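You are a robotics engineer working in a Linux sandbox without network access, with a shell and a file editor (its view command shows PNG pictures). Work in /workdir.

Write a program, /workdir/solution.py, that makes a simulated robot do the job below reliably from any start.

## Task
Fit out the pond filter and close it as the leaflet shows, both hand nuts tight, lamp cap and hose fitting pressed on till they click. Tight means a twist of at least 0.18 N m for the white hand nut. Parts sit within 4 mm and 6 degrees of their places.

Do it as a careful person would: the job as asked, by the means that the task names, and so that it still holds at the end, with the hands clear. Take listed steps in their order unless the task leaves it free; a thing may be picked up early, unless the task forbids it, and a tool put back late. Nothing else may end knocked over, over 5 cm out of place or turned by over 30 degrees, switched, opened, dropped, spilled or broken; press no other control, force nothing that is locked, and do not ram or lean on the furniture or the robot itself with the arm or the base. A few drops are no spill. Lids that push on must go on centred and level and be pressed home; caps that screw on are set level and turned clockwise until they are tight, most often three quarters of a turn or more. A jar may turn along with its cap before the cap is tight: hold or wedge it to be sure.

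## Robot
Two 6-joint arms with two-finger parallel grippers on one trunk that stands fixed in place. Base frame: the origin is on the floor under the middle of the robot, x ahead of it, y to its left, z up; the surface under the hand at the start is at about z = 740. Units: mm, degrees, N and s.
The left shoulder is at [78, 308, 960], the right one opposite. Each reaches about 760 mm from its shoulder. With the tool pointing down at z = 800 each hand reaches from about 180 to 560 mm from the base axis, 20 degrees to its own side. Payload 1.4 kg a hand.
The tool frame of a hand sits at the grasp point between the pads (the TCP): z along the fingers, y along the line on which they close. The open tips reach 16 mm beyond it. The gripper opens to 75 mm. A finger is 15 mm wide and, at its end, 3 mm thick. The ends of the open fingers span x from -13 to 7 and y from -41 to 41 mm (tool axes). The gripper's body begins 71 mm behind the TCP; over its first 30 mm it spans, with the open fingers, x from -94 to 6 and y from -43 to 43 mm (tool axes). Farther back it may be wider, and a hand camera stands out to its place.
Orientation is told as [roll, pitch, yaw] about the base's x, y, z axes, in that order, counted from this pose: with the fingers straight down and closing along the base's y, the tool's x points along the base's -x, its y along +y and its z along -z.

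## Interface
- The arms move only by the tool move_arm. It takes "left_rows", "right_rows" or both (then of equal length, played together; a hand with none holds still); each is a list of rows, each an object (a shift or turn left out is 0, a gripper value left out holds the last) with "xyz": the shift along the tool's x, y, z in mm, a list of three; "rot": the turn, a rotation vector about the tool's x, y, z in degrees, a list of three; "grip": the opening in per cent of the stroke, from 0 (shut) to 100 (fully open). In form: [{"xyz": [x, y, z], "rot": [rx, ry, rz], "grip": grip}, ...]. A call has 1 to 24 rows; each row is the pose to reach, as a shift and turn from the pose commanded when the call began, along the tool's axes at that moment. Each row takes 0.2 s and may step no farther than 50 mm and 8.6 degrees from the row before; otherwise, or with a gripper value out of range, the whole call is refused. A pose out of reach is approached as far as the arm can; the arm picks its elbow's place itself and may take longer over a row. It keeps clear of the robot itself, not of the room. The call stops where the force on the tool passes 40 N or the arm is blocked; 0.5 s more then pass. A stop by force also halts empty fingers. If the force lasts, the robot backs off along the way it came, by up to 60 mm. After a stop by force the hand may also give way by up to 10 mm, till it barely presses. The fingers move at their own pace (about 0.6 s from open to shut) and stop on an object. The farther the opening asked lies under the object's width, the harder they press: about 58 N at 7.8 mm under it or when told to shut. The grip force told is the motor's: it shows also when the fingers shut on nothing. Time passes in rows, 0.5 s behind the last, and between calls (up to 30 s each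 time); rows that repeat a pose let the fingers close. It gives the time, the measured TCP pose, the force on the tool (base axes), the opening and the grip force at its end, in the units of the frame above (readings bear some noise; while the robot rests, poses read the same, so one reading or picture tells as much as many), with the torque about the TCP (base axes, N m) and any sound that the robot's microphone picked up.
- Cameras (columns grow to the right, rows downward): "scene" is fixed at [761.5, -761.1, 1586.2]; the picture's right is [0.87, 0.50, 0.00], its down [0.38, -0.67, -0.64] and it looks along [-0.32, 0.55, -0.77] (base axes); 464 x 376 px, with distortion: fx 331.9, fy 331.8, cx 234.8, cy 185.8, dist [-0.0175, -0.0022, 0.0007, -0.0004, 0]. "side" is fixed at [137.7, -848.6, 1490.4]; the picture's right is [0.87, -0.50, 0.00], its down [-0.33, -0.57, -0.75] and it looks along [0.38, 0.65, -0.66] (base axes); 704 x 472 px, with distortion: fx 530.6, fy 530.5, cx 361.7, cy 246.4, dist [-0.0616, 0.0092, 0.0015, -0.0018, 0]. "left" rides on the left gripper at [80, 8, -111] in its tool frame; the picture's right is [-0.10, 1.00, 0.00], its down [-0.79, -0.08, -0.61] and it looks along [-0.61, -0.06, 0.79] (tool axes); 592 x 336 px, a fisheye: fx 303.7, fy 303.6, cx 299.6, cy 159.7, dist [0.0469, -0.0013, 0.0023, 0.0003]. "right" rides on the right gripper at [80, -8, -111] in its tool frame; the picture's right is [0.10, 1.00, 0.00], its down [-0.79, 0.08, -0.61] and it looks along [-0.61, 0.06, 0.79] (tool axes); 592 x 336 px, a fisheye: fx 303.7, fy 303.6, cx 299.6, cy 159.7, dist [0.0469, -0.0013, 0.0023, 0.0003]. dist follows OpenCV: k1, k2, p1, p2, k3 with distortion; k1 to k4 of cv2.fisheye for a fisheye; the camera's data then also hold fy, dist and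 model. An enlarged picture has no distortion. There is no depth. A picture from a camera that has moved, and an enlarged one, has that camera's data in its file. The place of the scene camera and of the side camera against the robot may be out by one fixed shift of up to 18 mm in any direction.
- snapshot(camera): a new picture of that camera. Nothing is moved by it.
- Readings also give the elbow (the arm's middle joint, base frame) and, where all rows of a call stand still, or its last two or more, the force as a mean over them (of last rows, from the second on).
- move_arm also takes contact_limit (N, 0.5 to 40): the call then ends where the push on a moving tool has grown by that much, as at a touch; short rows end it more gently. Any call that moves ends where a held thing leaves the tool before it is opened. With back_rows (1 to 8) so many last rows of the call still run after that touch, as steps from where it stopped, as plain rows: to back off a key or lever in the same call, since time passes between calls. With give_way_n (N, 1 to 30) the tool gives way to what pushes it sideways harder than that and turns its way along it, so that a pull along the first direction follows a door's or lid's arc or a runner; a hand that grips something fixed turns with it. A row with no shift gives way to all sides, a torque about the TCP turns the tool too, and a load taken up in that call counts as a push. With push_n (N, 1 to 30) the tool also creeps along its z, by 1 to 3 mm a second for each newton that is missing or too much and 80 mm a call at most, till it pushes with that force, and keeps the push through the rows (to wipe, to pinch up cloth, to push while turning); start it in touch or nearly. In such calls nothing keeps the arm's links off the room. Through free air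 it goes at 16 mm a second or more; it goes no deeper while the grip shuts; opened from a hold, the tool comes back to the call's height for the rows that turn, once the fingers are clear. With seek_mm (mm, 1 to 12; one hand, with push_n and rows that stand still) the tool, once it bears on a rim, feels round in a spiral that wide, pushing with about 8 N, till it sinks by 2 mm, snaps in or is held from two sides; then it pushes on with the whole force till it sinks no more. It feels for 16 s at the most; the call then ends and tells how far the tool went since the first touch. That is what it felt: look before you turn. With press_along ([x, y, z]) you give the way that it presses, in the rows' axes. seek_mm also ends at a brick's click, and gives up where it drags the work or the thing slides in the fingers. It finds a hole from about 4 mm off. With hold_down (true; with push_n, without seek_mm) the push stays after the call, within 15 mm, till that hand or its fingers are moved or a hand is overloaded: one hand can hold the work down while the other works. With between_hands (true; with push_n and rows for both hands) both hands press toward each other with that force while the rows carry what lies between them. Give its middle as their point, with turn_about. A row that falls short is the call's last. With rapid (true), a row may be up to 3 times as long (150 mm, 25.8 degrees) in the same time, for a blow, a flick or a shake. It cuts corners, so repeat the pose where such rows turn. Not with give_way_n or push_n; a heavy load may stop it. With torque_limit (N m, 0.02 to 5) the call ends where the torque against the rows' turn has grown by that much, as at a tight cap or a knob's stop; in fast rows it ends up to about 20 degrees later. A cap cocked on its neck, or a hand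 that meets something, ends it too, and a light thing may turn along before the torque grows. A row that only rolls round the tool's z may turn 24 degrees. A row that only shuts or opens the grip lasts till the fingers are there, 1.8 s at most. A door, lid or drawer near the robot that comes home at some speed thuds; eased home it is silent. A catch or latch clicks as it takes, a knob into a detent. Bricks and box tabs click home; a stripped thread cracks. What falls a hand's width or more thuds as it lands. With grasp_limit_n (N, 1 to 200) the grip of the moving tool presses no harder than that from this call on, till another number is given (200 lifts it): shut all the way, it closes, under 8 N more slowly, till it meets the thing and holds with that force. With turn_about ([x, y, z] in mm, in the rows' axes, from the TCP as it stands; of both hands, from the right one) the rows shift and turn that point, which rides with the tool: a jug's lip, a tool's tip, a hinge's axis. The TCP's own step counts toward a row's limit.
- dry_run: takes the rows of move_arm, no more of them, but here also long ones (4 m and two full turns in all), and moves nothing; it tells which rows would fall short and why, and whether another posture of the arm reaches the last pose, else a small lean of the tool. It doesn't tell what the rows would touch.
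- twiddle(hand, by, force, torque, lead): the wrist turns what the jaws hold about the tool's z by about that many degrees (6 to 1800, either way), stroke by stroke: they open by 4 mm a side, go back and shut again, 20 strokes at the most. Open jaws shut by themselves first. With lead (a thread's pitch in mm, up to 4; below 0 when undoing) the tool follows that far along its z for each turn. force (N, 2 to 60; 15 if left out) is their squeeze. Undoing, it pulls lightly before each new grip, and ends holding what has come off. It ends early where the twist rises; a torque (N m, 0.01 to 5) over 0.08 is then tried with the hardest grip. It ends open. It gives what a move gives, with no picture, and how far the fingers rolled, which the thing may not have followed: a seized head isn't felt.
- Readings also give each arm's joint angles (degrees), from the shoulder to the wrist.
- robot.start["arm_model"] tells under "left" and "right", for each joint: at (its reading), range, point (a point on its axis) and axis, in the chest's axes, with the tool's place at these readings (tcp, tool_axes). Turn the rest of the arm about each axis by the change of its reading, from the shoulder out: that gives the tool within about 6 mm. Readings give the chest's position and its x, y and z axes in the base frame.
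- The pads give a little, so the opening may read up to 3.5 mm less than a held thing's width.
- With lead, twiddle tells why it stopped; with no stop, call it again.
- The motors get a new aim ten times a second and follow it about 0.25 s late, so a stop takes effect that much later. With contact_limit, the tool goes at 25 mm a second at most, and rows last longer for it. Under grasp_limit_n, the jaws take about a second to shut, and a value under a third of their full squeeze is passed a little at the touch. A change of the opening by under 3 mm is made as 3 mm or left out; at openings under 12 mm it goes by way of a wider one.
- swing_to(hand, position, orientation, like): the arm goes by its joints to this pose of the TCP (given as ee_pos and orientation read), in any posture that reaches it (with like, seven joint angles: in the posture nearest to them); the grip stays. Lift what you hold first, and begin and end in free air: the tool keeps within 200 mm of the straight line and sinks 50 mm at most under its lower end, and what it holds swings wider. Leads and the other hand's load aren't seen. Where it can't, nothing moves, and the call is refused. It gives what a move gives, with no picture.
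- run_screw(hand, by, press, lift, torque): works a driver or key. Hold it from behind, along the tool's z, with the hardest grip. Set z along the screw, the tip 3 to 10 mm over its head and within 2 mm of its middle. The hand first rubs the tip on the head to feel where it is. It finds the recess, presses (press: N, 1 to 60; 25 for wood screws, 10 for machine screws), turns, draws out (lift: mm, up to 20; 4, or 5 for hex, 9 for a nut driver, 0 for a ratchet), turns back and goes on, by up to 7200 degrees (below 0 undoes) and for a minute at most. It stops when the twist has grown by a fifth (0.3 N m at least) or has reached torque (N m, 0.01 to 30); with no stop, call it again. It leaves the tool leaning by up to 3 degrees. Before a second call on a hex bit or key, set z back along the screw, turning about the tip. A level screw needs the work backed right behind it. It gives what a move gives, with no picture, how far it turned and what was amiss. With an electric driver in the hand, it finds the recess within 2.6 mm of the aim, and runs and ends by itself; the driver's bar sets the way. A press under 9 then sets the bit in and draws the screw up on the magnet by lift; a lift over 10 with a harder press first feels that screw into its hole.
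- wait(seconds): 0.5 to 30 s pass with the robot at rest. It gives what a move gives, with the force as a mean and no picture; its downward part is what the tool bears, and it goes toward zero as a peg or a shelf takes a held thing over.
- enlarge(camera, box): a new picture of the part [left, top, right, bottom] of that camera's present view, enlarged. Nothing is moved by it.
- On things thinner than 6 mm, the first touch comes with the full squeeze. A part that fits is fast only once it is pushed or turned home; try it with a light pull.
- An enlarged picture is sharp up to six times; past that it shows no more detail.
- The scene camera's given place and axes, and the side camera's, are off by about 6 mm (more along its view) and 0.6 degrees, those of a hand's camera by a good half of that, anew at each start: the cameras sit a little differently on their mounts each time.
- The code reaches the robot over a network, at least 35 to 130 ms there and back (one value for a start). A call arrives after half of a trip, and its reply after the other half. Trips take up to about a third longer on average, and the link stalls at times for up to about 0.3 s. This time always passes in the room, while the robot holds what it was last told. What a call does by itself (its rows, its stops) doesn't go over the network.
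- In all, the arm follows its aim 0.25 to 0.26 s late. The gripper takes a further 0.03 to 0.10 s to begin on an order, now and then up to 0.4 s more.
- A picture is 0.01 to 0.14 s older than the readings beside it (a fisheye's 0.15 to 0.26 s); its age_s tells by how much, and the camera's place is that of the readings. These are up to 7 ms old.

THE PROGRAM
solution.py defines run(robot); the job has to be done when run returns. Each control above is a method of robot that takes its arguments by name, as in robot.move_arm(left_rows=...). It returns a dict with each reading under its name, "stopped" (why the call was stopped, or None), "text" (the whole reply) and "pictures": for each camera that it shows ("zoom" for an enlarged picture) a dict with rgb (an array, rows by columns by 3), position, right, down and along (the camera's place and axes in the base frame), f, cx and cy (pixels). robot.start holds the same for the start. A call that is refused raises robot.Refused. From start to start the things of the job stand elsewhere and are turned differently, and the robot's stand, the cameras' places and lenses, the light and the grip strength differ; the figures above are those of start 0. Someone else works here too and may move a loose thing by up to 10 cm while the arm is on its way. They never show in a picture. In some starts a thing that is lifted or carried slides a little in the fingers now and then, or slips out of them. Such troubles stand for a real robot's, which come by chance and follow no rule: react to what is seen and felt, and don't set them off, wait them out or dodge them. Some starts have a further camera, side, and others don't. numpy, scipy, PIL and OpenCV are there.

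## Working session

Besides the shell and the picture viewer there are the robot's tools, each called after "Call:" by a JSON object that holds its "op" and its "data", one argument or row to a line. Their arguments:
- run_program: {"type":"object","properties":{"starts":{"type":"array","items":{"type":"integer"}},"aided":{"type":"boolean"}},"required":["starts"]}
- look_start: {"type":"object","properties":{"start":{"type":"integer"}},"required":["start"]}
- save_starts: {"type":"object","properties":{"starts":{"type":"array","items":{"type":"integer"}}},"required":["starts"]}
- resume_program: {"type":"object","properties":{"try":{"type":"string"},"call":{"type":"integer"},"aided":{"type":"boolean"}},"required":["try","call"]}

Start 0 reads:
time_s: 0.0
left_ee_pos: [285.4, 428.5, 994.7]
left_orientation: [0.6, 1.1, 0.6]
left_wrist_force: [0.2, -0.8, 0.2]
left_wrist_torque: [0.03, 0.04, -0.04]
left_gripper_width: 75.1
left_grasp_force: 0.0
left_joint angles: [-25.0, 6.5, 0.0, 94.6, 79.7, 91.0, -24.4]
left_elbow: [105.0, 321.1, 1222.1]
right_ee_pos: [314.1, -240.6, 997.4]
right_orientation: [0.6, -0.6, 0.5]
right_wrist_force: [-0.1, -0.3, 0.4]
right_wrist_torque: [0.04, 0.02, 0.04]
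right_gripper_width: 75.1
right_grasp_force: 0.1
right_joint angles: [11.1, 6.4, 0.0, 93.7, 79.2, 89.5, 10.6]
right_elbow: [109.1, -289.9, 1222.1]
chest position: [0.1, -0.1, 959.8]
chest axes: [[1.0, -0.0002, 0.0], [0.0002, 1.0, 0.0], [0.0, 0.0, 1.0]]
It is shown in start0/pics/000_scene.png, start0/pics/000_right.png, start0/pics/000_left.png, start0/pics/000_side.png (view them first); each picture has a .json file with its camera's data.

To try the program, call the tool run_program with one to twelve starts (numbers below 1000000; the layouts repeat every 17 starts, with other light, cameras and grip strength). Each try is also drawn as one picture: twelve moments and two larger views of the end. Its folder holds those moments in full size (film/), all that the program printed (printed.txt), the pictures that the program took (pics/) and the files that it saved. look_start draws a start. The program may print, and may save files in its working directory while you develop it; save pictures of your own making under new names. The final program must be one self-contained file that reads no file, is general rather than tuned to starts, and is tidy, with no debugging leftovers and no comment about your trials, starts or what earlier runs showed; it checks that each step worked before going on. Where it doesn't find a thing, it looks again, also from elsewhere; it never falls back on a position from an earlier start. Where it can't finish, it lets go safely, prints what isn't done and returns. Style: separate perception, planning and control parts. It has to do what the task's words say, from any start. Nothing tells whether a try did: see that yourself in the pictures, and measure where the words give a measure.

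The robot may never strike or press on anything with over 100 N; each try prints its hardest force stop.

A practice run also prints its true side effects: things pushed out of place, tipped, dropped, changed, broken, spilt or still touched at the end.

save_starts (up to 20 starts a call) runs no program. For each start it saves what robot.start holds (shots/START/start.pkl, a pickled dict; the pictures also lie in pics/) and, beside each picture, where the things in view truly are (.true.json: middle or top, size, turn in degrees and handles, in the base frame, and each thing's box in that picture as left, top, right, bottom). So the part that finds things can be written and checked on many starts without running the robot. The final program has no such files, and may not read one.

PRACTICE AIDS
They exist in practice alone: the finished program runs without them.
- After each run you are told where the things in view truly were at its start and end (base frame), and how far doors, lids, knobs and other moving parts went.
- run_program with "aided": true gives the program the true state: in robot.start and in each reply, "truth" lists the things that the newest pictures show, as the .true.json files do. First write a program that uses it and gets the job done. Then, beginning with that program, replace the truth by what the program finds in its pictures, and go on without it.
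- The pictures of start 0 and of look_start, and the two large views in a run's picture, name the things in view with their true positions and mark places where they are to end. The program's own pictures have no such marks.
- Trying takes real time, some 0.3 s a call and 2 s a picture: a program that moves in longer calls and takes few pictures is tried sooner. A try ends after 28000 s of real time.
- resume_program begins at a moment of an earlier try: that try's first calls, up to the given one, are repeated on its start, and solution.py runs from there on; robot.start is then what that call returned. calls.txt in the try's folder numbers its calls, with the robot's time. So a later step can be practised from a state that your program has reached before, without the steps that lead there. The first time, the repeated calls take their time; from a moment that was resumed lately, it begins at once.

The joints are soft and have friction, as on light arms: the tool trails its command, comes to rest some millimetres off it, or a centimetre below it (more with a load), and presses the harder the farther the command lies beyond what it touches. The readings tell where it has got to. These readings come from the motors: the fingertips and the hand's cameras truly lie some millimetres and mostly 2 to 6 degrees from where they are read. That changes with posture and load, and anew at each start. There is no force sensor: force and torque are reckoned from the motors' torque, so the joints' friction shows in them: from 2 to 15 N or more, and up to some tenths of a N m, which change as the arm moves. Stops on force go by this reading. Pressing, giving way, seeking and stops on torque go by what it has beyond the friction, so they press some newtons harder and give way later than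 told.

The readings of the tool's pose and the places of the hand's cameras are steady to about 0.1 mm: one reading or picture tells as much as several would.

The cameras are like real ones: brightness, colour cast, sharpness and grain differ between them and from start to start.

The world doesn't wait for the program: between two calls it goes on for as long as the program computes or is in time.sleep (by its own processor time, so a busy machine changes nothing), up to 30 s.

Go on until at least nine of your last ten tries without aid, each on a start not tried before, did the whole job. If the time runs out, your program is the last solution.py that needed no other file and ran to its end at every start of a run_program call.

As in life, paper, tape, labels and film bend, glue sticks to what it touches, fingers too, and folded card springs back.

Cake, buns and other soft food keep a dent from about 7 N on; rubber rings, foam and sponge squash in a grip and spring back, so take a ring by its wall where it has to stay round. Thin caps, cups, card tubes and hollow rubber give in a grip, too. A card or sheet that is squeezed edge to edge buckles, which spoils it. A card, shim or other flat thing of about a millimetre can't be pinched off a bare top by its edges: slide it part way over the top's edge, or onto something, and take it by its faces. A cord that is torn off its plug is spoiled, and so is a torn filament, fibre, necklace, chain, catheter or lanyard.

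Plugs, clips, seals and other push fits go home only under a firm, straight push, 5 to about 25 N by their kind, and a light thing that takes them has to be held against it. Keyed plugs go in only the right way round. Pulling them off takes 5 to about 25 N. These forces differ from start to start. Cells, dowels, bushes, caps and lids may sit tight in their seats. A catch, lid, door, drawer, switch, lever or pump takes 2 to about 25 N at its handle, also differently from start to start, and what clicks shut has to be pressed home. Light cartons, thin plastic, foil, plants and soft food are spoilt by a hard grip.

```bash
cd /workdir; ls -laR . | head -50; cat start0/pics/*.json; nproc; free -g; python3 -V; pip list 2>/dev/null
```

```text
.:
total 16
drwxr-xr-x  4 agent agent 4096 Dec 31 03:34 .
drwxr-xr-x 22 root  root  4096 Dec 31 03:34 ..
drwxr-xr-x  2 agent agent 4096 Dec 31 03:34 pics
drwxr-xr-x  3 agent agent 4096 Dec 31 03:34 start0

./pics:
total 8
drwxr-xr-x 2 agent agent 4096 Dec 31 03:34 .
drwxr-xr-x 4 agent agent 4096 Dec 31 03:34 ..

./start0:
total 12
drwxr-xr-x 3 agent agent 4096 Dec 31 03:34 .
drwxr-xr-x 4 agent agent 4096 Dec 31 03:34 ..
drwxr-xr-x 2 agent agent 4096 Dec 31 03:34 pics

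./start0/pics:
total 1400
drwxr-xr-x 2 agent agent   4096 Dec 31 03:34 .
drwxr-xr-x 3 agent agent   4096 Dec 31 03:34 ..
-rw-r--r-- 1 agent agent    273 Jan  1  1970 000_left.json
-rw-r--r-- 1 agent agent 325679 Jan  1  1970 000_left.png
-rw-r--r-- 1 agent agent    272 Jan  1  1970 000_right.json
-rw-r--r-- 1 agent agent 276698 Jan  1  1970 000_right.png
-rw-r--r-- 1 agent agent    276 Jan  1  1970 000_scene.json
-rw-r--r-- 1 agent agent 286262 Jan  1  1970 000_scene.png
-rw-r--r-- 1 agent agent    274 Jan  1  1970 000_side.json
-rw-r--r-- 1 agent agent 512001 Jan  1  1970 000_side.png
{"position": [206.6, 433.6, 1106.8], "right": [0.0869, 0.9961, 0.0094], "down": [0.7991, -0.0754, 0.5964], "along": [0.5948, -0.0442, -0.8026], "f": 303.7, "cx": 299.6, "cy": 159.7, "fy": 303.6, "dist": [0.0469, -0.0013, 0.0023, 0.0003], "model": "fisheye", "age_s": 0.202}{"position": [233.5, -249.9, 1107.1], "right": [-0.1071, 0.9942, 0.0105], "down": [0.7797, 0.0774, 0.6213], "along": [0.6169, 0.0747, -0.7835], "f": 303.7, "cx": 299.6, "cy": 159.7, "fy": 303.6, "dist": [0.0469, -0.0013, 0.0023, 0.0003], "model": "fisheye", "age_s": 0.18}{"position": [761.5, -761.1, 1586.2], "right": [0.8682, 0.4962, 0.0], "down": [0.3816, -0.6678, -0.6391], "along": [-0.3171, 0.5549, -0.7691], "f": 331.9, "cx": 234.8, "cy": 185.8, "fy": 331.8, "dist": [-0.0175, -0.0022, 0.0007, -0.0004, 0], "model": "radial", "age_s": 0.023}{"position": [137.7, -848.6, 1490.4], "right": [0.8651, -0.5016, 0.0], "down": [-0.331, -0.5708, -0.7515], "along": [0.377, 0.6501, -0.6598], "f": 530.6, "cx": 361.7, "cy": 246.4, "fy": 530.5, "dist": [-0.0616, 0.0092, 0.0015, -0.0018, 0], "model": "radial", "age_s": 0.022}2
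               total        used        free      shared  buff/cache   available
Mem:               3           0           3           0           0           3
Swap:              0           0           0
Python 3.13.15
```

View /workdir/start0/pics/000_scene.png

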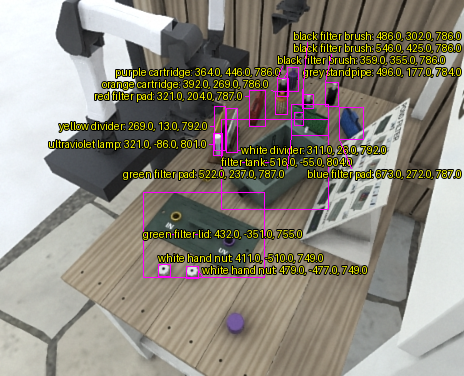

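View /workdir/start0/pics/000_side.png

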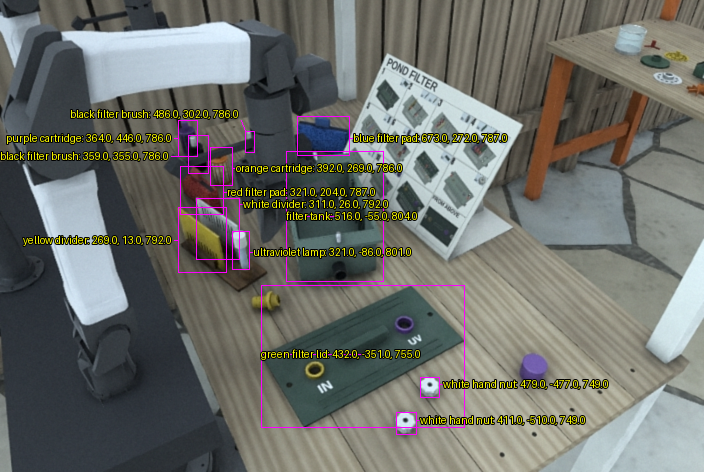

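View /workdir/start0/pics/000_left.png

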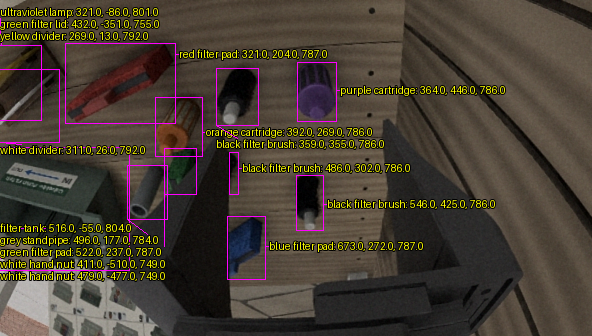

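View /workdir/start0/pics/000_right.png

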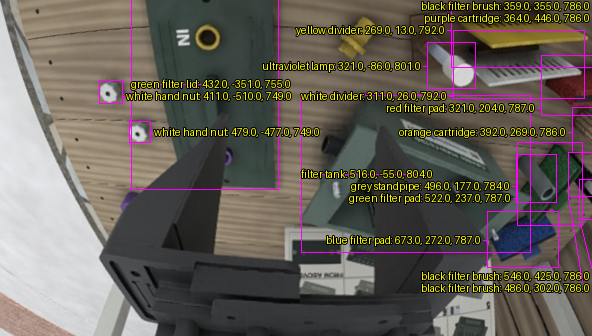

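Call:
{"op": "save_starts", "data": {
  "starts": [0,1,2,3,4,5,6,7,8,9,10,11,12,13,14,15,16]
}}

```text
shots/0: start.pkl, pics/000_scene.true.json, pics/000_right.true.json, pics/000_left.true.json, pics/000_side.true.json
shots/1: start.pkl, pics/000_scene.true.json, pics/000_right.true.json, pics/000_left.true.json, pics/000_side.true.json
shots/2: start.pkl, pics/000_scene.true.json, pics/000_right.true.json, pics/000_left.true.json, pics/000_side.true.json
shots/3: start.pkl, pics/000_scene.true.json, pics/000_right.true.json, pics/000_left.true.json, pics/000_side.true.json
shots/4: start.pkl, pics/000_scene.true.json, pics/000_right.true.json, pics/000_left.true.json, pics/000_side.true.json
shots/5: start.pkl, pics/000_scene.true.json, pics/000_right.true.json, pics/000_left.true.json, pics/000_side.true.json
shots/6: start.pkl, pics/000_scene.true.json, pics/000_right.true.json, pics/000_left.true.json, pics/000_side.true.json
shots/7: start.pkl, pics/000_scene.true.json, pics/000_right.true.json, pics/000_left.true.json, pics/000_side.true.json
shots/8: start.pkl, pics/000_scene.true.json, pics/000_right.true.json, pics/000_left.true.json, pics/000_side.true.json
shots/9: start.pkl, pics/000_scene.true.json, pics/000_right.true.json, pics/000_left.true.json, pics/000_side.true.json
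shots/10: start.pkl, pics/000_scene.true.json, pics/000_right.true.json, pics/000_left.true.json, pics/000_side.true.json
shots/11: start.pkl, pics/000_scene.true.json, pics/000_right.true.json, pics/000_left.true.json, pics/000_side.true.json
shots/12: start.pkl, pics/000_scene.true.json, pics/000_right.true.json, pics/000_left.true.json, pics/000_side.true.json
shots/13: start.pkl, pics/000_scene.true.json, pics/000_right.true.json, pics/000_left.true.json, pics/000_side.true.json
shots/14: start.pkl, pics/000_scene.true.json, pics/000_right.true.json, pics/000_left.true.json, pics/000_side.true.json
shots/15: start.pkl, pics/000_scene.true.json, pics/000_right.true.json, pics/000_left.true.json, pics/000_side.true.json
shots/16: start.pkl, pics/000_scene.true.json, pics/000_right.true.json, pics/000_left.true.json, pics/000_side.true.json
```

```bash
cd /workdir; python3 -c "
import numpy, scipy, cv2, PIL; print(numpy.__version__, scipy.__version__, cv2.__version__, PIL.__version__)"; python3 -c "
import pkgutil; print([m.name for m in pkgutil.iter_modules() if 'site-packages' in str(m.module_finder)])"; which gcc g++ cc clang; lscpu | head -30; df -h /workdir /tmp
```

```text
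2.3.5 1.16.1 4.12.0 12.3.0
['OpenGL', 'PIL', 'absl', 'etils', 'fsspec', 'glfw', 'importlib_resources', 'mujoco', 'numpy', 'scipy', 'typing_extensions', 'zipp']
Filesystem      Size  Used Avail Use% Mounted on
/dev/vda        252G  1.4G   80G   2% /
/dev/vda        252G  1.4G   80G   2% /which: no gcc in (/usr/local/sbin:/usr/local/bin:/usr/sbin:/usr/bin:/sbin:/bin)
which: no g++ in (/usr/local/sbin:/usr/local/bin:/usr/sbin:/usr/bin:/sbin:/bin)
which: no cc in (/usr/local/sbin:/usr/local/bin:/usr/sbin:/usr/bin:/sbin:/bin)
which: no clang in (/usr/local/sbin:/usr/local/bin:/usr/sbin:/usr/bin:/sbin:/bin)
bash: lscpu: command not found
```

```bash
cd /workdir; ls shots/0 shots/0/pics; cat shots/0/pics/000_scene.true.json; echo; python3 -c "
import pickle
s=pickle.load(open('shots/0/start.pkl','rb'))
for k,v in s.items():
    if k=='pictures':
        for c,p in v.items(): print(c,{a:(b if a!='rgb' else b.shape) for a,b in p.items()})
    else: print(k,':',v)
"
```

```text
shots/0:
pics
start.pkl

shots/0/pics:
000_left.json
000_left.png
000_left.true.json
000_right.json
000_right.png
000_right.true.json
000_scene.json
000_scene.png
000_scene.true.json
000_side.json
000_side.png
000_side.true.json
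{"time_s": 0.0, "things": [{"name": "filter tank", "centre": [516.0, -55.0, 804.0], "size": [312.0, 158.0, 128.0], "yaw": -108.0, "tilt": 0, "foot_top_z": [740.0, 868.0], "box": [221, 119, 328, 209]}, {"name": "yellow divider", "centre": [269.0, 13.0, 792.0], "size": [4.0, 138.0, 88.0], "yaw": 17.0, "tilt": 2, "foot_top_z": [748.0, 836.0], "box": [214, 106, 225, 150]}, {"name": "white divider", "centre": [311.0, 26.0, 792.0], "size": [4.0, 138.0, 88.0], "yaw": 17.0, "tilt": 2, "foot_top_z": [748.0, 836.0], "box": [226, 108, 237, 152]}, {"name": "grey standpipe", "centre": [496.0, 177.0, 784.0], "size": [30.0, 30.0, 88.0], "yaw": 92.0, "tilt": 0, "foot_top_z": [740.0, 828.0], "box": [294, 112, 303, 125]}, {"name": "orange cartridge", "centre": [392.0, 269.0, 786.0], "size": [42.0, 42.0, 92.0], "yaw": -172.0, "tilt": 0, "foot_top_z": [740.0, 832.0], "box": [275, 91, 287, 114]}, {"name": "purple cartridge", "centre": [364.0, 446.0, 786.0], "size": [42.0, 42.0, 92.0], "yaw": -68.0, "tilt": 0, "foot_top_z": [740.0, 832.0], "box": [287, 67, 298, 91]}, {"name": "blue filter pad", "centre": [673.0, 272.0, 787.0], "size": [26.0, 137.0, 94.0], "yaw": 38.0, "tilt": 0, "foot_top_z": [740.0, 834.0], "box": [339, 107, 363, 139]}, {"name": "red filter pad", "centre": [321.0, 204.0, 787.0], "size": [26.0, 137.0, 94.0], "yaw": 13.0, "tilt": 0, "foot_top_z": [740.0, 834.0], "box": [249, 90, 265, 126]}, {"name": "green filter pad", "centre": [522.0, 237.0, 787.0], "size": [26.0, 137.0, 94.0], "yaw": -98.0, "tilt": 0, "foot_top_z": [740.0, 834.0], "box": [291, 104, 328, 135]}, {"name": "black filter brush", "centre": [359.0, 355.0, 786.0], "size": [40.0, 40.0, 92.0], "yaw": -10.0, "tilt": 0, "foot_top_z": [740.0, 832.0], "box": [277, 78, 288, 96]}, {"name": "black filter brush", "centre": [546.0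, 425.0, 786.0], "size": [40.0, 40.0, 92.0], "yaw": 0.0, "tilt": 0, "foot_top_z": [740.0, 832.0], "box": [325, 82, 338, 106]}, {"name": "black filter brush", "centre": [486.0, 302.0, 786.0], "size": [40.0, 40.0, 92.0], "yaw": 152.0, "tilt": 0, "foot_top_z": [740.0, 832.0], "box": [302, 94, 313, 108]}, {"name": "green filter lid", "centre": [432.0, -351.0, 755.0], "size": [312.0, 158.0, 30.0], "yaw": 2.0, "tilt": 0, "foot_top_z": [740.0, 770.0], "box": [143, 192, 264, 277]}, {"name": "ultraviolet lamp", "centre": [321.0, -86.0, 801.0], "size": [24.0, 24.0, 106.0], "yaw": -73.0, "tilt": 0, "foot_top_z": [748.0, 854.0], "box": [213, 133, 222, 155]}, {"name": "white hand nut", "centre": [411.0, -510.0, 749.0], "size": [30.0, 30.0, 19.0], "yaw": 23.0, "tilt": 0, "foot_top_z": [740.0, 759.0], "box": [158, 264, 170, 276]}, {"name": "white hand nut", "centre": [479.0, -477.0, 749.0], "size": [30.0, 30.0, 19.0], "yaw": 146.0, "tilt": 0, "foot_top_z": [740.0, 759.0], "box": [186, 266, 198, 278]}]}
stopped : None
text : time_s: 0.0
left_ee_pos: [285.4, 428.5, 994.7]
left_orientation: [0.6, 1.1, 0.6]
left_wrist_force: [0.2, -0.8, 0.2]
left_wrist_torque: [0.03, 0.04, -0.04]
left_gripper_width: 75.1
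left_grasp_force: 0.0
left_joint angles: [-25.0, 6.5, 0.0, 94.6, 79.7, 91.0, -24.4]
left_elbow: [105.0, 321.1, 1222.1]
right_ee_pos: [314.1, -240.6, 997.4]
right_orientation: [0.6, -0.6, 0.5]
right_wrist_force: [-0.1, -0.3, 0.4]
right_wrist_torque: [0.04, 0.02, 0.04]
right_gripper_width: 75.1
right_grasp_force: 0.1
right_joint angles: [11.1, 6.4, 0.0, 93.7, 79.2, 89.5, 10.6]
right_elbow: [109.1, -289.9, 1222.1]
chest position: [0.1, -0.1, 959.8]
chest axes: [[1.0, -0.0002, 0.0], [0.0002, 1.0, 0.0], [0.0, 0.0, 1.0]]
time_s : 0.0
left_ee_pos : [285.4, 428.5, 994.7]
left_orientation : [0.6, 1.1, 0.6]
left_wrist_force : [0.2, -0.8, 0.2]
left_wrist_torque : [0.03, 0.04, -0.04]
left_gripper_width : 75.1
left_grasp_force : 0.0
left_joint angles : [-25.0, 6.5, 0.0, 94.6, 79.7, 91.0, -24.4]
left_elbow : [105.0, 321.1, 1222.1]
right_ee_pos : [314.1, -240.6, 997.4]
right_orientation : [0.6, -0.6, 0.5]
right_wrist_force : [-0.1, -0.3, 0.4]
right_wrist_torque : [0.04, 0.02, 0.04]
right_gripper_width : 75.1
right_grasp_force : 0.1
right_joint angles : [11.1, 6.4, 0.0, 93.7, 79.2, 89.5, 10.6]
right_elbow : [109.1, -289.9, 1222.1]
chest position : [0.1, -0.1, 959.8]
chest axes : [[1.0, -0.0002, 0.0], [0.0002, 1.0, 0.0], [0.0, 0.0, 1.0]]
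scene {'position': array([ 761.5, -761.1, 1586.2]), 'right': array([0.8682, 0.4962, 0.    ]), 'down': array([ 0.3816, -0.6678, -0.6391]), 'along': array([-0.3171,  0.5549, -0.7691]), 'f': 331.9, 'cx': 234.8, 'cy': 185.8, 'fy': 331.8, 'dist': array([-0.0175, -0.0022,  0.0007, -0.0004,  0.    ]), 'model': 'radial', 'age_s': 0.023, 'rgb': (376, 464, 3)}
right {'position': array([ 233.5, -249.9, 1107.1]), 'right': array([-0.1071,  0.9942,  0.0105]), 'down': array([0.7797, 0.0774, 0.6213]), 'along': array([ 0.6169,  0.0747, -0.7835]), 'f': 303.7, 'cx': 299.6, 'cy': 159.7, 'fy': 303.6, 'dist': array([ 0.0469, -0.0013,  0.0023,  0.0003]), 'model': 'fisheye', 'age_s': 0.18, 'rgb': (336, 592, 3)}
left {'position': array([ 206.6,  433.6, 1106.8]), 'right': array([0.0869, 0.9961, 0.0094]), 'down': array([ 0.7991, -0.0754,  0.5964]), 'along': array([ 0.5948, -0.0442, -0.8026]), 'f': 303.7, 'cx': 299.6, 'cy': 159.7, 'fy': 303.6, 'dist': array([ 0.0469, -0.0013,  0.0023,  0.0003]), 'model': 'fisheye', 'age_s': 0.202, 'rgb': (336, 592, 3)}
side {'position': array([ 137.7, -848.6, 1490.4]), 'right': array([ 0.8651, -0.5016,  0.    ]), 'down': array([-0.331 , -0.5708, -0.7515]), 'along': array([ 0.377 ,  0.6501, -0.6598]), 'f': 530.6, 'cx': 361.7, 'cy': 246.4, 'fy': 530.5, 'dist': array([-0.0616,  0.0092,  0.0015, -0.0018,  0.    ]), 'model': 'radial', 'age_s': 0.022, 'rgb': (472, 704, 3)}
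arm_model : {'left': {'at': [-25.04, 6.47, 0.0, 94.62, 79.66, 91.01, -24.43], 'range': [[-148.0, 173.0], [-88.0, 118.0], [0.0, 0.0], [2.0, 175.0], [-88.0, 88.0], [2.0, 178.0], [-118.0, 118.0]], 'point': [[60.0, 300.0, -40.9], [78.1, 308.4, 0.0], [78.1, 308.4, 0.0], [105.1, 321.0, 262.3], [333.4, 427.7, 274.1], [368.3, 444.0, 199.6], [331.8, 427.7, 164.8]], 'axis': [[0.0, 0.0, -1.0], [-0.4232, 0.906, 0.0], [0.0, 0.0, 0.0], [-0.4232, 0.906, 0.0], [-0.4232, 0.906, 0.0], [0.906, 0.4232, -0.0131], [0.0193, -0.0105, 0.9998]], 'slides': [False, False, False, False, False, False, False], 'tcp': [285.3, 428.6, 34.7], 'tool_axes': [[-0.9998, -0.0105, 0.0192], [-0.0103, 0.9999, 0.0107], [-0.0193, 0.0105, -0.9998]]}, 'right': {'at': [11.11, 6.42, 0.0, 93.74, 79.18, 89.5, 10.59], 'range': [[-148.0, 173.0], [-88.0, 118.0], [0.0, 0.0], [2.0, 175.0], [-88.0, 88.0], [2.0, 178.0], [-118.0, 118.0]], 'point': [[60.0, -300.0, -40.9], [79.6, -296.1, 0.0], [79.6, -296.1, 0.0], [108.6, -290.4, 262.3], [355.6, -241.9, 278.2], [395.2, -234.2, 204.7], [356.8, -241.4, 168.9]], 'axis': [[0.0, 0.0, 1.0], [-0.1927, 0.9813, 0.0], [0.0, 0.0, 0.0], [-0.1927, 0.9813, 0.0], [-0.1927, 0.9813, 0.0], [-0.9812, -0.1927, -0.0116], [0.0097, 0.0108, -0.9999]], 'slides': [False, False, False, False, False, False, False], 'tcp': [314.1, -240.4, 37.5], 'tool_axes': [[-0.9999, -0.009, -0.0098], [-0.0091, 0.9999, 0.0107], [0.0097, 0.0108, -0.9999]]}}
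```

```bash
cd /workdir; mkdir -p tools view; cat > tools/mont.py <<'EOF'
import sys, cv2, numpy as np
def mont(files, cols, scale=1.0, out='view/m.png', labels=None):
    ims=[cv2.imread(f) if isinstance(f,str) else f for f in files]
    ims=[cv2.resize(i,None,fx=scale,fy=scale,interpolation=cv2.INTER_CUBIC if scale>1 else cv2.INTER_AREA) for i in ims]
    h=max(i.shape[0] for i in ims); w=max(i.shape[1] for i in ims)
    rows=(len(ims)+cols-1)//cols
    M=np.zeros((rows*h,cols*w,3),np.uint8)
    for k,i in enumerate(ims):
        r,c=divmod(k,cols); M[r*h:r*h+i.shape[0],c*w:c*w+i.shape[1]]=i
        lab=labels[k] if labels else (files[k] if isinstance(files[k],str) else str(k))
        cv2.putText(M,lab[-40:],(c*w+3,r*h+12),cv2.FONT_HERSHEY_SIMPLEX,0.42,(0,255,255),1)
    cv2.imwrite(out,M)
if __name__=='__main__':
    mont(sys.argv[4:],int(sys.argv[2]),float(sys.argv[3]),sys.argv[1])
EOF
python3 tools/mont.py view/m.png 4 1 $(for i in 0 1 2 3 4 5 6 7 8 9 10 11; do echo shots/$i/pics/000_scene.png; done)
python3 - <<'EOF'
import json,glob,pickle
for s in range(17):
    T={}
    for f in glob.glob(f'shots/{s}/pics/*.true.json'):
        for t in json.load(open(f))['things']:
            T[(t['name'],tuple(t['centre']))]=t
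    st=pickle.load(open(f'shots/{s}/start.pkl','rb'))
    print('---',s,st['left_ee_pos'],st['right_ee_pos'],list(st['pictures']), st['pictures']['scene']['position'])
    if s<5:
      for k,t in sorted(T.items()): print('  ',t['name'],t['centre'],t['size'],t['yaw'],t['tilt'],t['foot_top_z'], {a:b for a,b in t.items() if a not in ('name','centre','size','yaw','tilt','foot_top_z','box')})
EOF
```

```text
--- 0 [285.4, 428.5, 994.7] [314.1, -240.6, 997.4] ['scene', 'right', 'left', 'side'] [ 761.5 -761.1 1586.2]
   black filter brush [359.0, 355.0, 786.0] [40.0, 40.0, 92.0] -10.0 0 [740.0, 832.0] {}
   black filter brush [486.0, 302.0, 786.0] [40.0, 40.0, 92.0] 152.0 0 [740.0, 832.0] {}
   black filter brush [546.0, 425.0, 786.0] [40.0, 40.0, 92.0] 0.0 0 [740.0, 832.0] {}
   blue filter pad [673.0, 272.0, 787.0] [26.0, 137.0, 94.0] 38.0 0 [740.0, 834.0] {}
   filter tank [516.0, -55.0, 804.0] [312.0, 158.0, 128.0] -108.0 0 [740.0, 868.0] {}
   green filter lid [432.0, -351.0, 755.0] [312.0, 158.0, 30.0] 2.0 0 [740.0, 770.0] {}
   green filter pad [522.0, 237.0, 787.0] [26.0, 137.0, 94.0] -98.0 0 [740.0, 834.0] {}
   grey standpipe [496.0, 177.0, 784.0] [30.0, 30.0, 88.0] 92.0 0 [740.0, 828.0] {}
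   orange cartridge [392.0, 269.0, 786.0] [42.0, 42.0, 92.0] -172.0 0 [740.0, 832.0] {}
   purple cartridge [364.0, 446.0, 786.0] [42.0, 42.0, 92.0] -68.0 0 [740.0, 832.0] {}
   red filter pad [321.0, 204.0, 787.0] [26.0, 137.0, 94.0] 13.0 0 [740.0, 834.0] {}
   ultraviolet lamp [321.0, -86.0, 801.0] [24.0, 24.0, 106.0] -73.0 0 [748.0, 854.0] {}
   white divider [311.0, 26.0, 792.0] [4.0, 138.0, 88.0] 17.0 2 [748.0, 836.0] {}
   white hand nut [411.0, -510.0, 749.0] [30.0, 30.0, 19.0] 23.0 0 [740.0, 759.0] {}
   white hand nut [479.0, -477.0, 749.0] [30.0, 30.0, 19.0] 146.0 0 [740.0, 759.0] {}
   yellow divider [269.0, 13.0, 792.0] [4.0, 138.0, 88.0] 17.0 2 [748.0, 836.0] {}
--- 1 [274.4, 444.2, 993.7] [292.0, -160.9, 996.3] ['scene', 'right', 'left', 'side'] [ 775.4 -607.5 1578.4]
   black filter brush [284.0, 225.0, 786.0] [40.0, 40.0, 92.0] 27.0 0 [740.0, 832.0] {}
   black filter brush [387.0, 222.0, 786.0] [40.0, 40.0, 92.0] -32.0 0 [740.0, 832.0] {}
   black filter brush [570.0, 304.0, 786.0] [40.0, 40.0, 92.0] -131.0 0 [740.0, 832.0] {}
   blue filter pad [444.0, 459.0, 787.0] [26.0, 137.0, 94.0] -19.0 0 [740.0, 834.0] {}
   filter tank [472.0, -8.0, 804.0] [312.0, 158.0, 128.0] -80.0 0 [740.0, 868.0] {}
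   green filter lid [479.0, -291.0, 755.0] [312.0, 158.0, 30.0] -1.0 0 [740.0, 770.0] {}
   green filter pad [248.0, 355.0, 787.0] [26.0, 137.0, 94.0] -164.0 0 [740.0, 834.0] {}
   grey standpipe [301.0, 144.0, 784.0] [30.0, 30.0, 88.0] -103.0 0 [740.0, 828.0] {}
   orange cartridge [624.0, 225.0, 786.0] [42.0, 42.0, 92.0] -105.0 0 [740.0, 832.0] {}
   purple cartridge [568.0, 427.0, 786.0] [42.0, 42.0, 92.0] -147.0 0 [740.0, 832.0] {}
   red filter pad [499.0, 234.0, 787.0] [26.0, 137.0, 94.0] -91.0 0 [740.0, 834.0] {}
   ultraviolet lamp [286.0, -83.0, 801.0] [24.0, 24.0, 106.0] -75.0 0 [748.0, 854.0] {}
   white divider [280.0, 29.0, 792.0] [4.0, 138.0, 88.0] 15.0 2 [748.0, 836.0] {}
   white hand nut [275.0, -427.0, 749.0] [30.0, 30.0, 19.0] 146.0 0 [740.0, 759.0] {}
   white hand nut [374.0, -419.0, 749.0] [30.0, 30.0, 19.0] -166.0 0 [740.0, 759.0] {}
   yellow divider [238.0, 18.0, 792.0] [4.0, 138.0, 88.0] 15.0 2 [748.0, 836.0] {}
--- 2 [328.5, 216.8, 996.8] [309.6, -121.8, 998.5] ['scene', 'right', 'left', 'side'] [ 740.7 -637.4 1585.7]
   black filter brush [444.0, 515.0, 786.0] [40.0, 40.0, 92.0] -38.0 0 [740.0, 832.0] {}
   black filter brush [489.0, 428.0, 786.0] [40.0, 40.0, 92.0] 120.0 0 [740.0, 832.0] {}
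   black filter brush [619.0, 482.0, 786.0] [40.0, 40.0, 92.0] 98.0 0 [740.0, 832.0] {}
   blue filter pad [727.0, 326.0, 787.0] [26.0, 137.0, 94.0] -79.0 0 [740.0, 834.0] {}
   filter tank [533.0, 47.0, 804.0] [312.0, 158.0, 128.0] 79.0 0 [740.0, 868.0] {}
   green filter lid [446.0, -220.0, 755.0] [312.0, 158.0, 30.0] 1.0 0 [740.0, 770.0] {}
   green filter pad [500.0, 341.0, 787.0] [26.0, 137.0, 94.0] -99.0 0 [740.0, 834.0] {}
   grey standpipe [339.0, 487.0, 784.0] [30.0, 30.0, 88.0] 161.0 0 [740.0, 828.0] {}
   orange cartridge [264.0, 446.0, 786.0] [42.0, 42.0, 92.0] 39.0 0 [740.0, 832.0] {}
   purple cartridge [350.0, 361.0, 786.0] [42.0, 42.0, 92.0] -19.0 0 [740.0, 832.0] {}
   red filter pad [471.0, 269.0, 787.0] [26.0, 137.0, 94.0] -85.0 0 [740.0, 834.0] {}
   ultraviolet lamp [330.0, 39.0, 801.0] [24.0, 24.0, 106.0] -104.0 0 [748.0, 854.0] {}
   white divider [380.0, 140.0, 792.0] [4.0, 138.0, 88.0] -14.0 2 [748.0, 836.0] {}
   white hand nut [257.0, -421.0, 749.0] [30.0, 30.0, 19.0] 68.0 0 [740.0, 759.0] {}
   white hand nut [401.0, -378.0, 749.0] [30.0, 30.0, 19.0] -71.0 0 [740.0, 759.0] {}
   yellow divider [337.0, 151.0, 792.0] [4.0, 138.0, 88.0] -14.0 2 [748.0, 836.0] {}
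--- 3 [281.5, 177.5, 996.3] [264.0, -57.7, 997.1] ['scene', 'right', 'left', 'side'] [ 708.5 -553.6 1632.1]
   black filter brush [201.0, 255.0, 786.0] [40.0, 40.0, 92.0] -102.0 0 [740.0, 832.0] {}
   black filter brush [220.0, 455.0, 786.0] [40.0, 40.0, 92.0] -140.0 0 [740.0, 832.0] {}
   black filter brush [253.0, 382.0, 786.0] [40.0, 40.0, 92.0] -47.0 0 [740.0, 832.0] {}
   blue filter pad [647.0, 443.0, 787.0] [26.0, 137.0, 94.0] -178.0 0 [740.0, 834.0] {}
   filter tank [421.0, 44.0, 804.0] [312.0, 158.0, 128.0] -99.0 0 [740.0, 868.0] {}
   green filter lid [410.0, -222.0, 755.0] [312.0, 158.0, 30.0] 0.0 0 [740.0, 770.0] {}
   green filter pad [513.0, 392.0, 787.0] [26.0, 137.0, 94.0] -97.0 0 [740.0, 834.0] {}
   grey standpipe [570.0, 69.0, 784.0] [30.0, 30.0, 88.0] 151.0 0 [740.0, 828.0] {}
   orange cartridge [390.0, 392.0, 786.0] [42.0, 42.0, 92.0] -138.0 0 [740.0, 832.0] {}
   purple cartridge [484.0, 471.0, 786.0] [42.0, 42.0, 92.0] 145.0 0 [740.0, 832.0] {}
   red filter pad [503.0, 263.0, 787.0] [26.0, 137.0, 94.0] -86.0 0 [740.0, 834.0] {}
   ultraviolet lamp [209.0, 7.0, 801.0] [24.0, 24.0, 106.0] -100.0 0 [748.0, 854.0] {}
   white divider [251.0, 111.0, 792.0] [4.0, 138.0, 88.0] -10.0 2 [748.0, 836.0] {}
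   white hand nut [276.0, -407.0, 749.0] [30.0, 30.0, 19.0] -124.0 0 [740.0, 759.0] {}
   white hand nut [501.0, -358.0, 749.0] [30.0, 30.0, 19.0] 172.0 0 [740.0, 759.0] {}
   yellow divider [208.0, 119.0, 792.0] [4.0, 138.0, 88.0] -10.0 2 [748.0, 836.0] {}
--- 4 [251.0, 475.8, 994.2] [311.0, -120.2, 996.6] ['scene', 'right', 'left', 'side'] [-379.1 -774.7 2216.7]
   black filter brush [258.0, 180.0, 786.0] [40.0, 40.0, 92.0] 85.0 0 [740.0, 832.0] {}
   black filter brush [430.0, 358.0, 786.0] [40.0, 40.0, 92.0] -18.0 0 [740.0, 832.0] {}
   black filter brush [637.0, 378.0, 786.0] [40.0, 40.0, 92.0] -2.0 0 [740.0, 832.0] {}
   blue filter pad [298.0, 432.0, 787.0] [26.0, 137.0, 94.0] 23.0 0 [740.0, 834.0] {}
   filter tank [458.0, 36.0, 804.0] [312.0, 158.0, 128.0] -86.0 0 [740.0, 868.0] {}
   green filter lid [460.0, -222.0, 755.0] [312.0, 158.0, 30.0] 0.0 0 [740.0, 770.0] {}
   green filter pad [436.0, 523.0, 787.0] [26.0, 137.0, 94.0] 23.0 0 [740.0, 834.0] {}
   grey standpipe [582.0, 45.0, 784.0] [30.0, 30.0, 88.0] 109.0 0 [740.0, 828.0] {}
   orange cartridge [568.0, 268.0, 786.0] [42.0, 42.0, 92.0] 80.0 0 [740.0, 832.0] {}
   purple cartridge [736.0, 430.0, 786.0] [42.0, 42.0, 92.0] 41.0 0 [740.0, 832.0] {}
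   red filter pad [441.0, 263.0, 787.0] [26.0, 137.0, 94.0] -65.0 0 [740.0, 834.0] {}
   ultraviolet lamp [280.0, -67.0, 801.0] [24.0, 24.0, 106.0] -91.0 0 [748.0, 854.0] {}
   white divider [306.0, 43.0, 792.0] [4.0, 138.0, 88.0] -1.0 2 [748.0, 836.0] {}
   white hand nut [474.0, -351.0, 749.0] [30.0, 30.0, 19.0] -85.0 0 [740.0, 759.0] {}
   white hand nut [690.0, -384.0, 749.0] [30.0, 30.0, 19.0] 73.0 0 [740.0, 759.0] {}
   yellow divider [262.0, 44.0, 792.0] [4.0, 138.0, 88.0] -1.0 2 [748.0, 836.0] {}
--- 5 [290.4, 170.3, 995.3] [261.3, -70.7, 996.9] ['scene', 'right', 'left', 'side'] [ 774.3 -595.3 1579.2]
--- 6 [270.5, 451.4, 993.8] [288.0, -167.2, 995.5] ['scene', 'right', 'left', 'side'] [ 535.8 -836.6 1580.6]
--- 7 [248.8, 477.0, 997.0] [265.2, -71.2, 997.5] ['scene', 'right', 'left', 'side'] [1210.7 -294.  1441.2]
--- 8 [267.2, 455.7, 995.3] [305.5, -150.8, 1002.6] ['scene', 'right', 'left', 'side'] [ 654.9 -714.4 1529.9]
--- 9 [311.6, 120.0, 999.5] [260.7, -84.7, 997.3] ['scene', 'right', 'left', 'side'] [ 758.  -470.  1682.9]
--- 10 [288.2, 413.4, 996.7] [332.1, -218.4, 996.4] ['scene', 'right', 'left', 'side'] [ -126.7 -1388.   2040.7]
--- 11 [296.3, 148.4, 997.4] [256.3, -86.8, 997.3] ['scene', 'right', 'left', 'side'] [1115.9 -397.3 1481.2]
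--- 12 [258.2, 465.7, 993.0] [303.2, -135.8, 997.0] ['scene', 'right', 'left', 'side'] [ 837.7 -429.9 1690.9]
--- 13 [272.4, 449.3, 994.5] [305.9, -150.5, 1001.1] ['scene', 'right', 'left', 'side'] [ 563.  -708.1 1655.8]
--- 14 [263.5, 455.5, 993.1] [291.1, -161.2, 997.9] ['scene', 'right', 'left', 'side'] [ 819.9  349.7 1765.8]
--- 15 [285.4, 421.5, 993.8] [310.2, -245.8, 995.9] ['scene', 'right', 'left', 'side'] [1384.1 -498.2 1675.3]
--- 16 [277.7, 439.5, 993.3] [285.1, -173.6, 995.9] ['scene', 'right', 'left', 'side'] [ 837.8 -766.3 1414.8]
```

View /workdir/view/m.png

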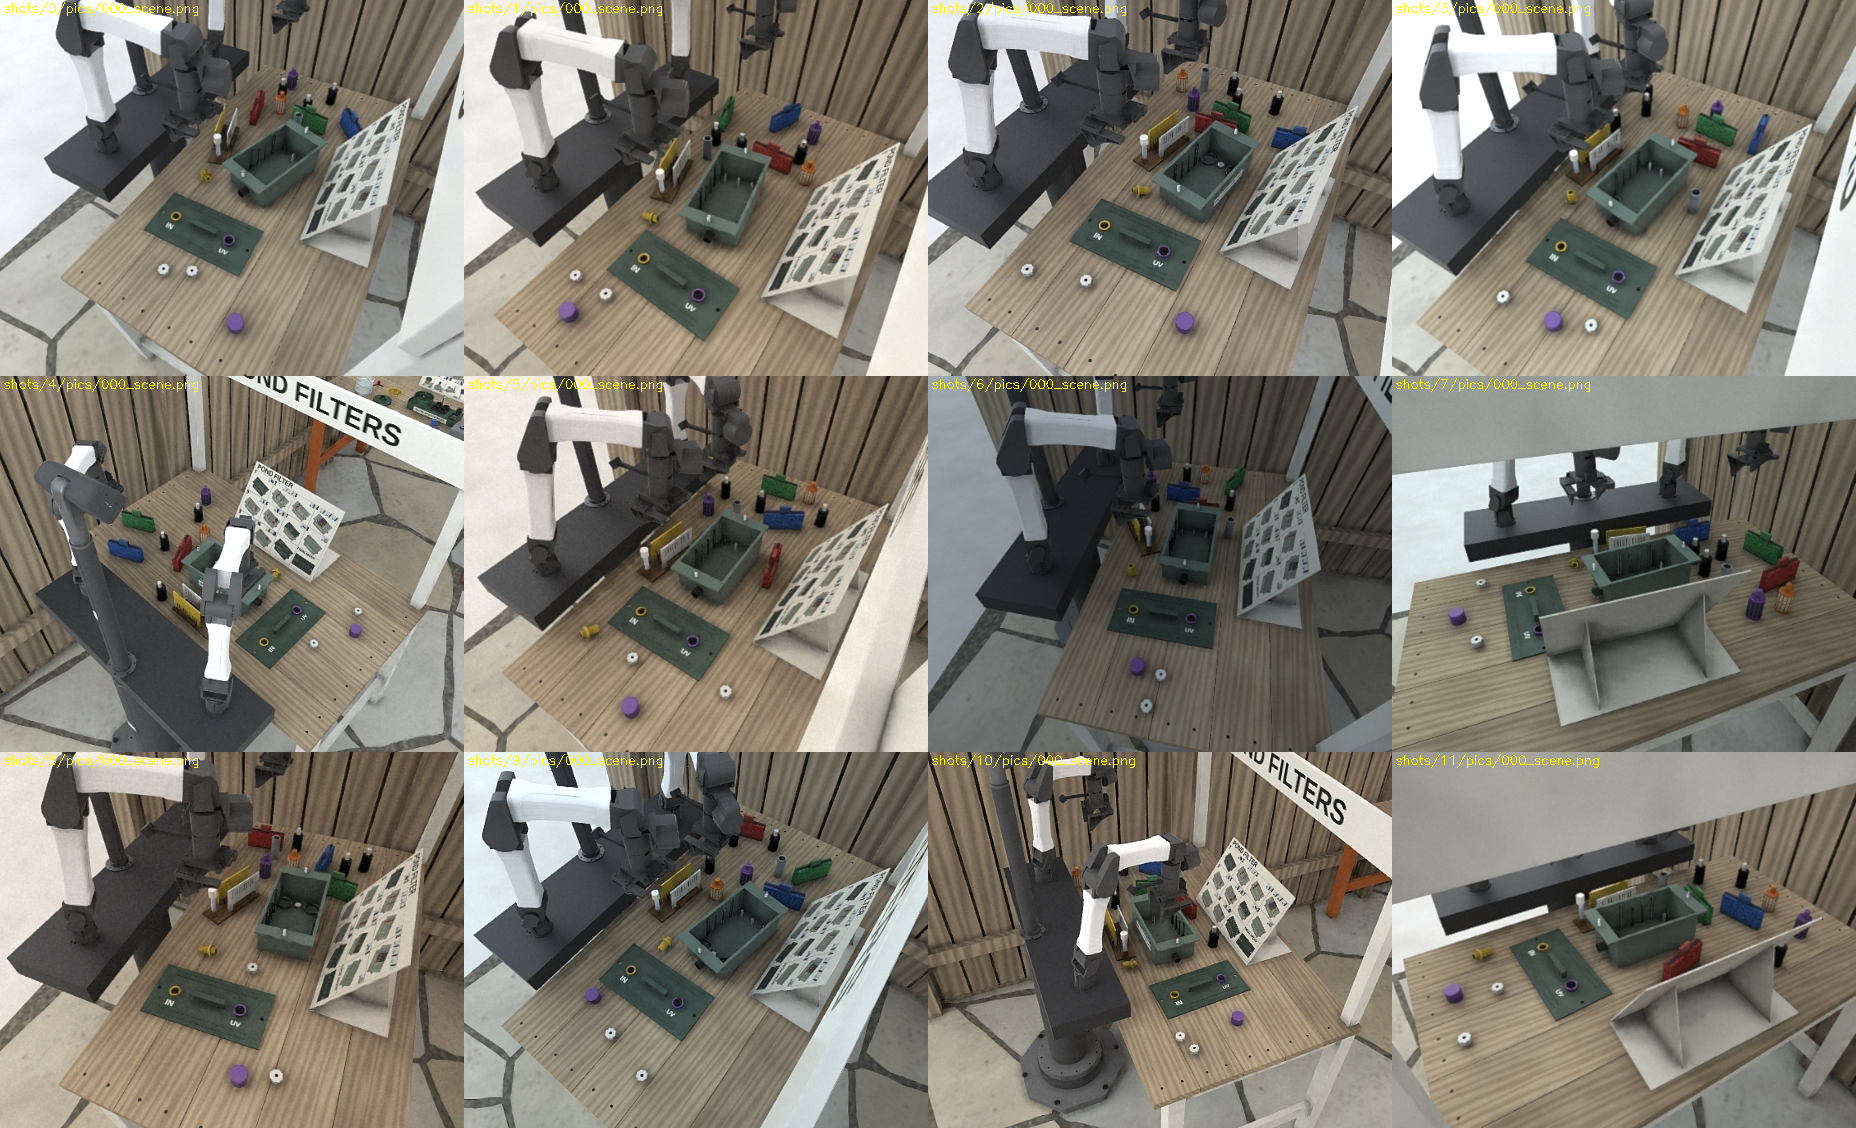

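```bash
cd /workdir; cat > solution.py <<'EOF'
import numpy as np
def run(robot):
    print([a for a in dir(robot) if not a.startswith('_')])
    for box in ([335,45,530,270],[360,50,470,160],[420,80,530,190],[340,110,450,220],[390,160,500,270],[270,140,400,290],[160,110,290,320],[250,270,480,440]):
        r=robot.enlarge(camera='side',box=box)
        p=r['pictures']['zoom']
        print({a:(b if a!='rgb' else b.shape) for a,b in p.items()})
    print(r['text'])
    r=robot.enlarge(camera='scene',box=[215,110,335,215])
    r=robot.snapshot(camera='right')
    print(r['text'], list(r['pictures']))
    r=robot.enlarge(camera='right',box=[290,90,520,270])
    p=r['pictures']['zoom']
    print({a:(b if a!='rgb' else b.shape) for a,b in p.items()})
    r=robot.move_arm(right_rows=[{'xyz':[0,0,-10]}])
    print(r['text'], list(r['pictures']), list(r))
    r=robot.dry_run(right_rows=[{'xyz':[0,0,-100]},{'xyz':[-600,0,-100]}])
    print(r)
EOF
```

```text
(no output)
```

Call:
{"op": "run_program", "data": {
  "starts": [0],
  "aided": true
}}

```text
start 0: the program ran to its end; ended at 2 s after 13 calls; force stops 0; side effects: none; picture: runs/002_start0/film.png
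truly, at the start (base frame, mm): filter tank middle [516.0, -55.0, 804.0], turned -108.0 degrees; yellow divider middle [269.0, 13.0, 792.0], turned 17.0 degrees; white divider middle [311.0, 26.0, 792.0], turned 17.0 degrees; grey standpipe middle [496.0, 177.0, 784.0], turned 92.0 degrees; orange cartridge middle [392.0, 269.0, 786.0], turned -172.0 degrees; purple cartridge middle [364.0, 446.0, 786.0], turned -68.0 degrees; blue filter pad middle [673.0, 272.0, 787.0], turned 38.0 degrees; red filter pad middle [321.0, 204.0, 787.0], turned 13.0 degrees; green filter pad middle [522.0, 237.0, 787.0], turned -98.0 degrees; black filter brush middle [359.0, 355.0, 786.0], turned -10.0 degrees; black filter brush middle [546.0, 425.0, 786.0], turned 0.0 degrees; black filter brush middle [486.0, 302.0, 786.0], turned 152.0 degrees; green filter lid middle [432.0, -351.0, 755.0], turned 2.0 degrees; ultraviolet lamp middle [321.0, -86.0, 801.0], turned -73.0 degrees; white hand nut middle [411.0, -510.0, 749.0], turned 23.0 degrees; white hand nut middle [479.0, -477.0, 749.0], turned 146.0 degrees
truly, at the end (base frame, mm): filter tank middle [516.0, -55.0, 804.0], turned -108.0 degrees; yellow divider middle [269.0, 13.0, 792.0], turned 17.0 degrees; white divider middle [311.0, 26.0, 792.0], turned 17.0 degrees; grey standpipe middle [496.0, 177.0, 784.0], turned 92.0 degrees; orange cartridge middle [392.0, 269.0, 786.0], turned -172.0 degrees; purple cartridge middle [364.0, 446.0, 786.0], turned -68.0 degrees; blue filter pad middle [673.0, 272.0, 787.0], turned 38.0 degrees; red filter pad middle [321.0, 204.0, 787.0], turned 13.0 degrees; green filter pad middle [522.0, 237.0, 787.0], turned -98.0 degrees; black filter brush middle [359.0, 355.0, 786.0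], turned -10.0 degrees; black filter brush middle [546.0, 425.0, 786.0], turned 0.0 degrees; black filter brush middle [486.0, 302.0, 786.0], turned 152.0 degrees; green filter lid middle [432.0, -351.0, 755.0], turned 2.0 degrees; ultraviolet lamp middle [321.0, -86.0, 801.0], turned -73.0 degrees; white hand nut middle [411.0, -510.0, 749.0], turned 23.0 degrees; white hand nut middle [479.0, -477.0, 749.0], turned 146.0 degrees
 'row 1, 2 (row 1: joint 4 at its end (1 is at the shoulder); short by 72.0 mm and 0.0 degrees; no clear posture reaches the last pose from here)', 'truth': [{'name': 'filter tank', 'centre': [516.0, -55.0, 804.0], 'size': [312.0, 158.0, 128.0], 'yaw': -108.0, 'tilt': 0, 'foot_top_z': [740.0, 868.0]}, {'name': 'yellow divider', 'centre': [269.0, 13.0, 792.0], 'size': [4.0, 138.0, 88.0], 'yaw': 17.0, 'tilt': 2, 'foot_top_z': [748.0, 836.0]}, {'name': 'white divider', 'centre': [311.0, 26.0, 792.0], 'size': [4.0, 138.0, 88.0], 'yaw': 17.0, 'tilt': 2, 'foot_top_z': [748.0, 836.0]}, {'name': 'grey standpipe', 'centre': [496.0, 177.0, 784.0], 'size': [30.0, 30.0, 88.0], 'yaw': 92.0, 'tilt': 0, 'foot_top_z': [740.0, 828.0]}, {'name': 'orange cartridge', 'centre': [392.0, 269.0, 786.0], 'size': [42.0, 42.0, 92.0], 'yaw': -172.0, 'tilt': 0, 'foot_top_z': [740.0, 832.0]}, {'name': 'purple cartridge', 'centre': [364.0, 446.0, 786.0], 'size': [42.0, 42.0, 92.0], 'yaw': -68.0, 'tilt': 0, 'foot_top_z': [740.0, 832.0]}, {'name': 'blue filter pad', 'centre': [673.0, 272.0, 787.0], 'size': [26.0, 137.0, 94.0], 'yaw': 38.0, 'tilt': 0, 'foot_top_z': [740.0, 834.0]}, {'name': 'red filter pad', 'centre': [321.0, 204.0, 787.0], 'size': [26.0, 137.0, 94.0], 'yaw': 13.0, 'tilt': 0, 'foot_top_z': [740.0, 834.0]}, {'name': 'green filter pad', 'centre': [522.0, 237.0,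 787.0], 'size': [26.0, 137.0, 94.0], 'yaw': -98.0, 'tilt': 0, 'foot_top_z': [740.0, 834.0]}, {'name': 'black filter brush', 'centre': [359.0, 355.0, 786.0], 'size': [40.0, 40.0, 92.0], 'yaw': -10.0, 'tilt': 0, 'foot_top_z': [740.0, 832.0]}, {'name': 'black filter brush', 'centre': [546.0, 425.0, 786.0], 'size': [40.0, 40.0, 92.0], 'yaw': 0.0, 'tilt': 0, 'foot_top_z': [740.0, 832.0]}, {'name': 'black filter brush', 'centre': [486.0, 302.0, 786.0], 'size': [40.0, 40.0, 92.0], 'yaw': 152.0, 'tilt': 0, 'foot_top_z': [740.0, 832.0]}, {'name': 'green filter lid', 'centre': [432.0, -351.0, 755.0], 'size': [312.0, 158.0, 30.0], 'yaw': 2.0, 'tilt': 0, 'foot_top_z': [740.0, 770.0]}, {'name': 'ultraviolet lamp', 'centre': [321.0, -86.0, 801.0], 'size': [24.0, 24.0, 106.0], 'yaw': -73.0, 'tilt': 0, 'foot_top_z': [748.0, 854.0]}, {'name': 'white hand nut', 'centre': [411.0, -510.0, 749.0], 'size': [30.0, 30.0, 19.0], 'yaw': 23.0, 'tilt': 0, 'foot_top_z': [740.0, 759.0]}, {'name': 'white hand nut', 'centre': [479.0, -477.0, 749.0], 'size': [30.0, 30.0, 19.0], 'yaw': 146.0, 'tilt': 0, 'foot_top_z': [740.0, 759.0]}], 'pictures': {}}
```

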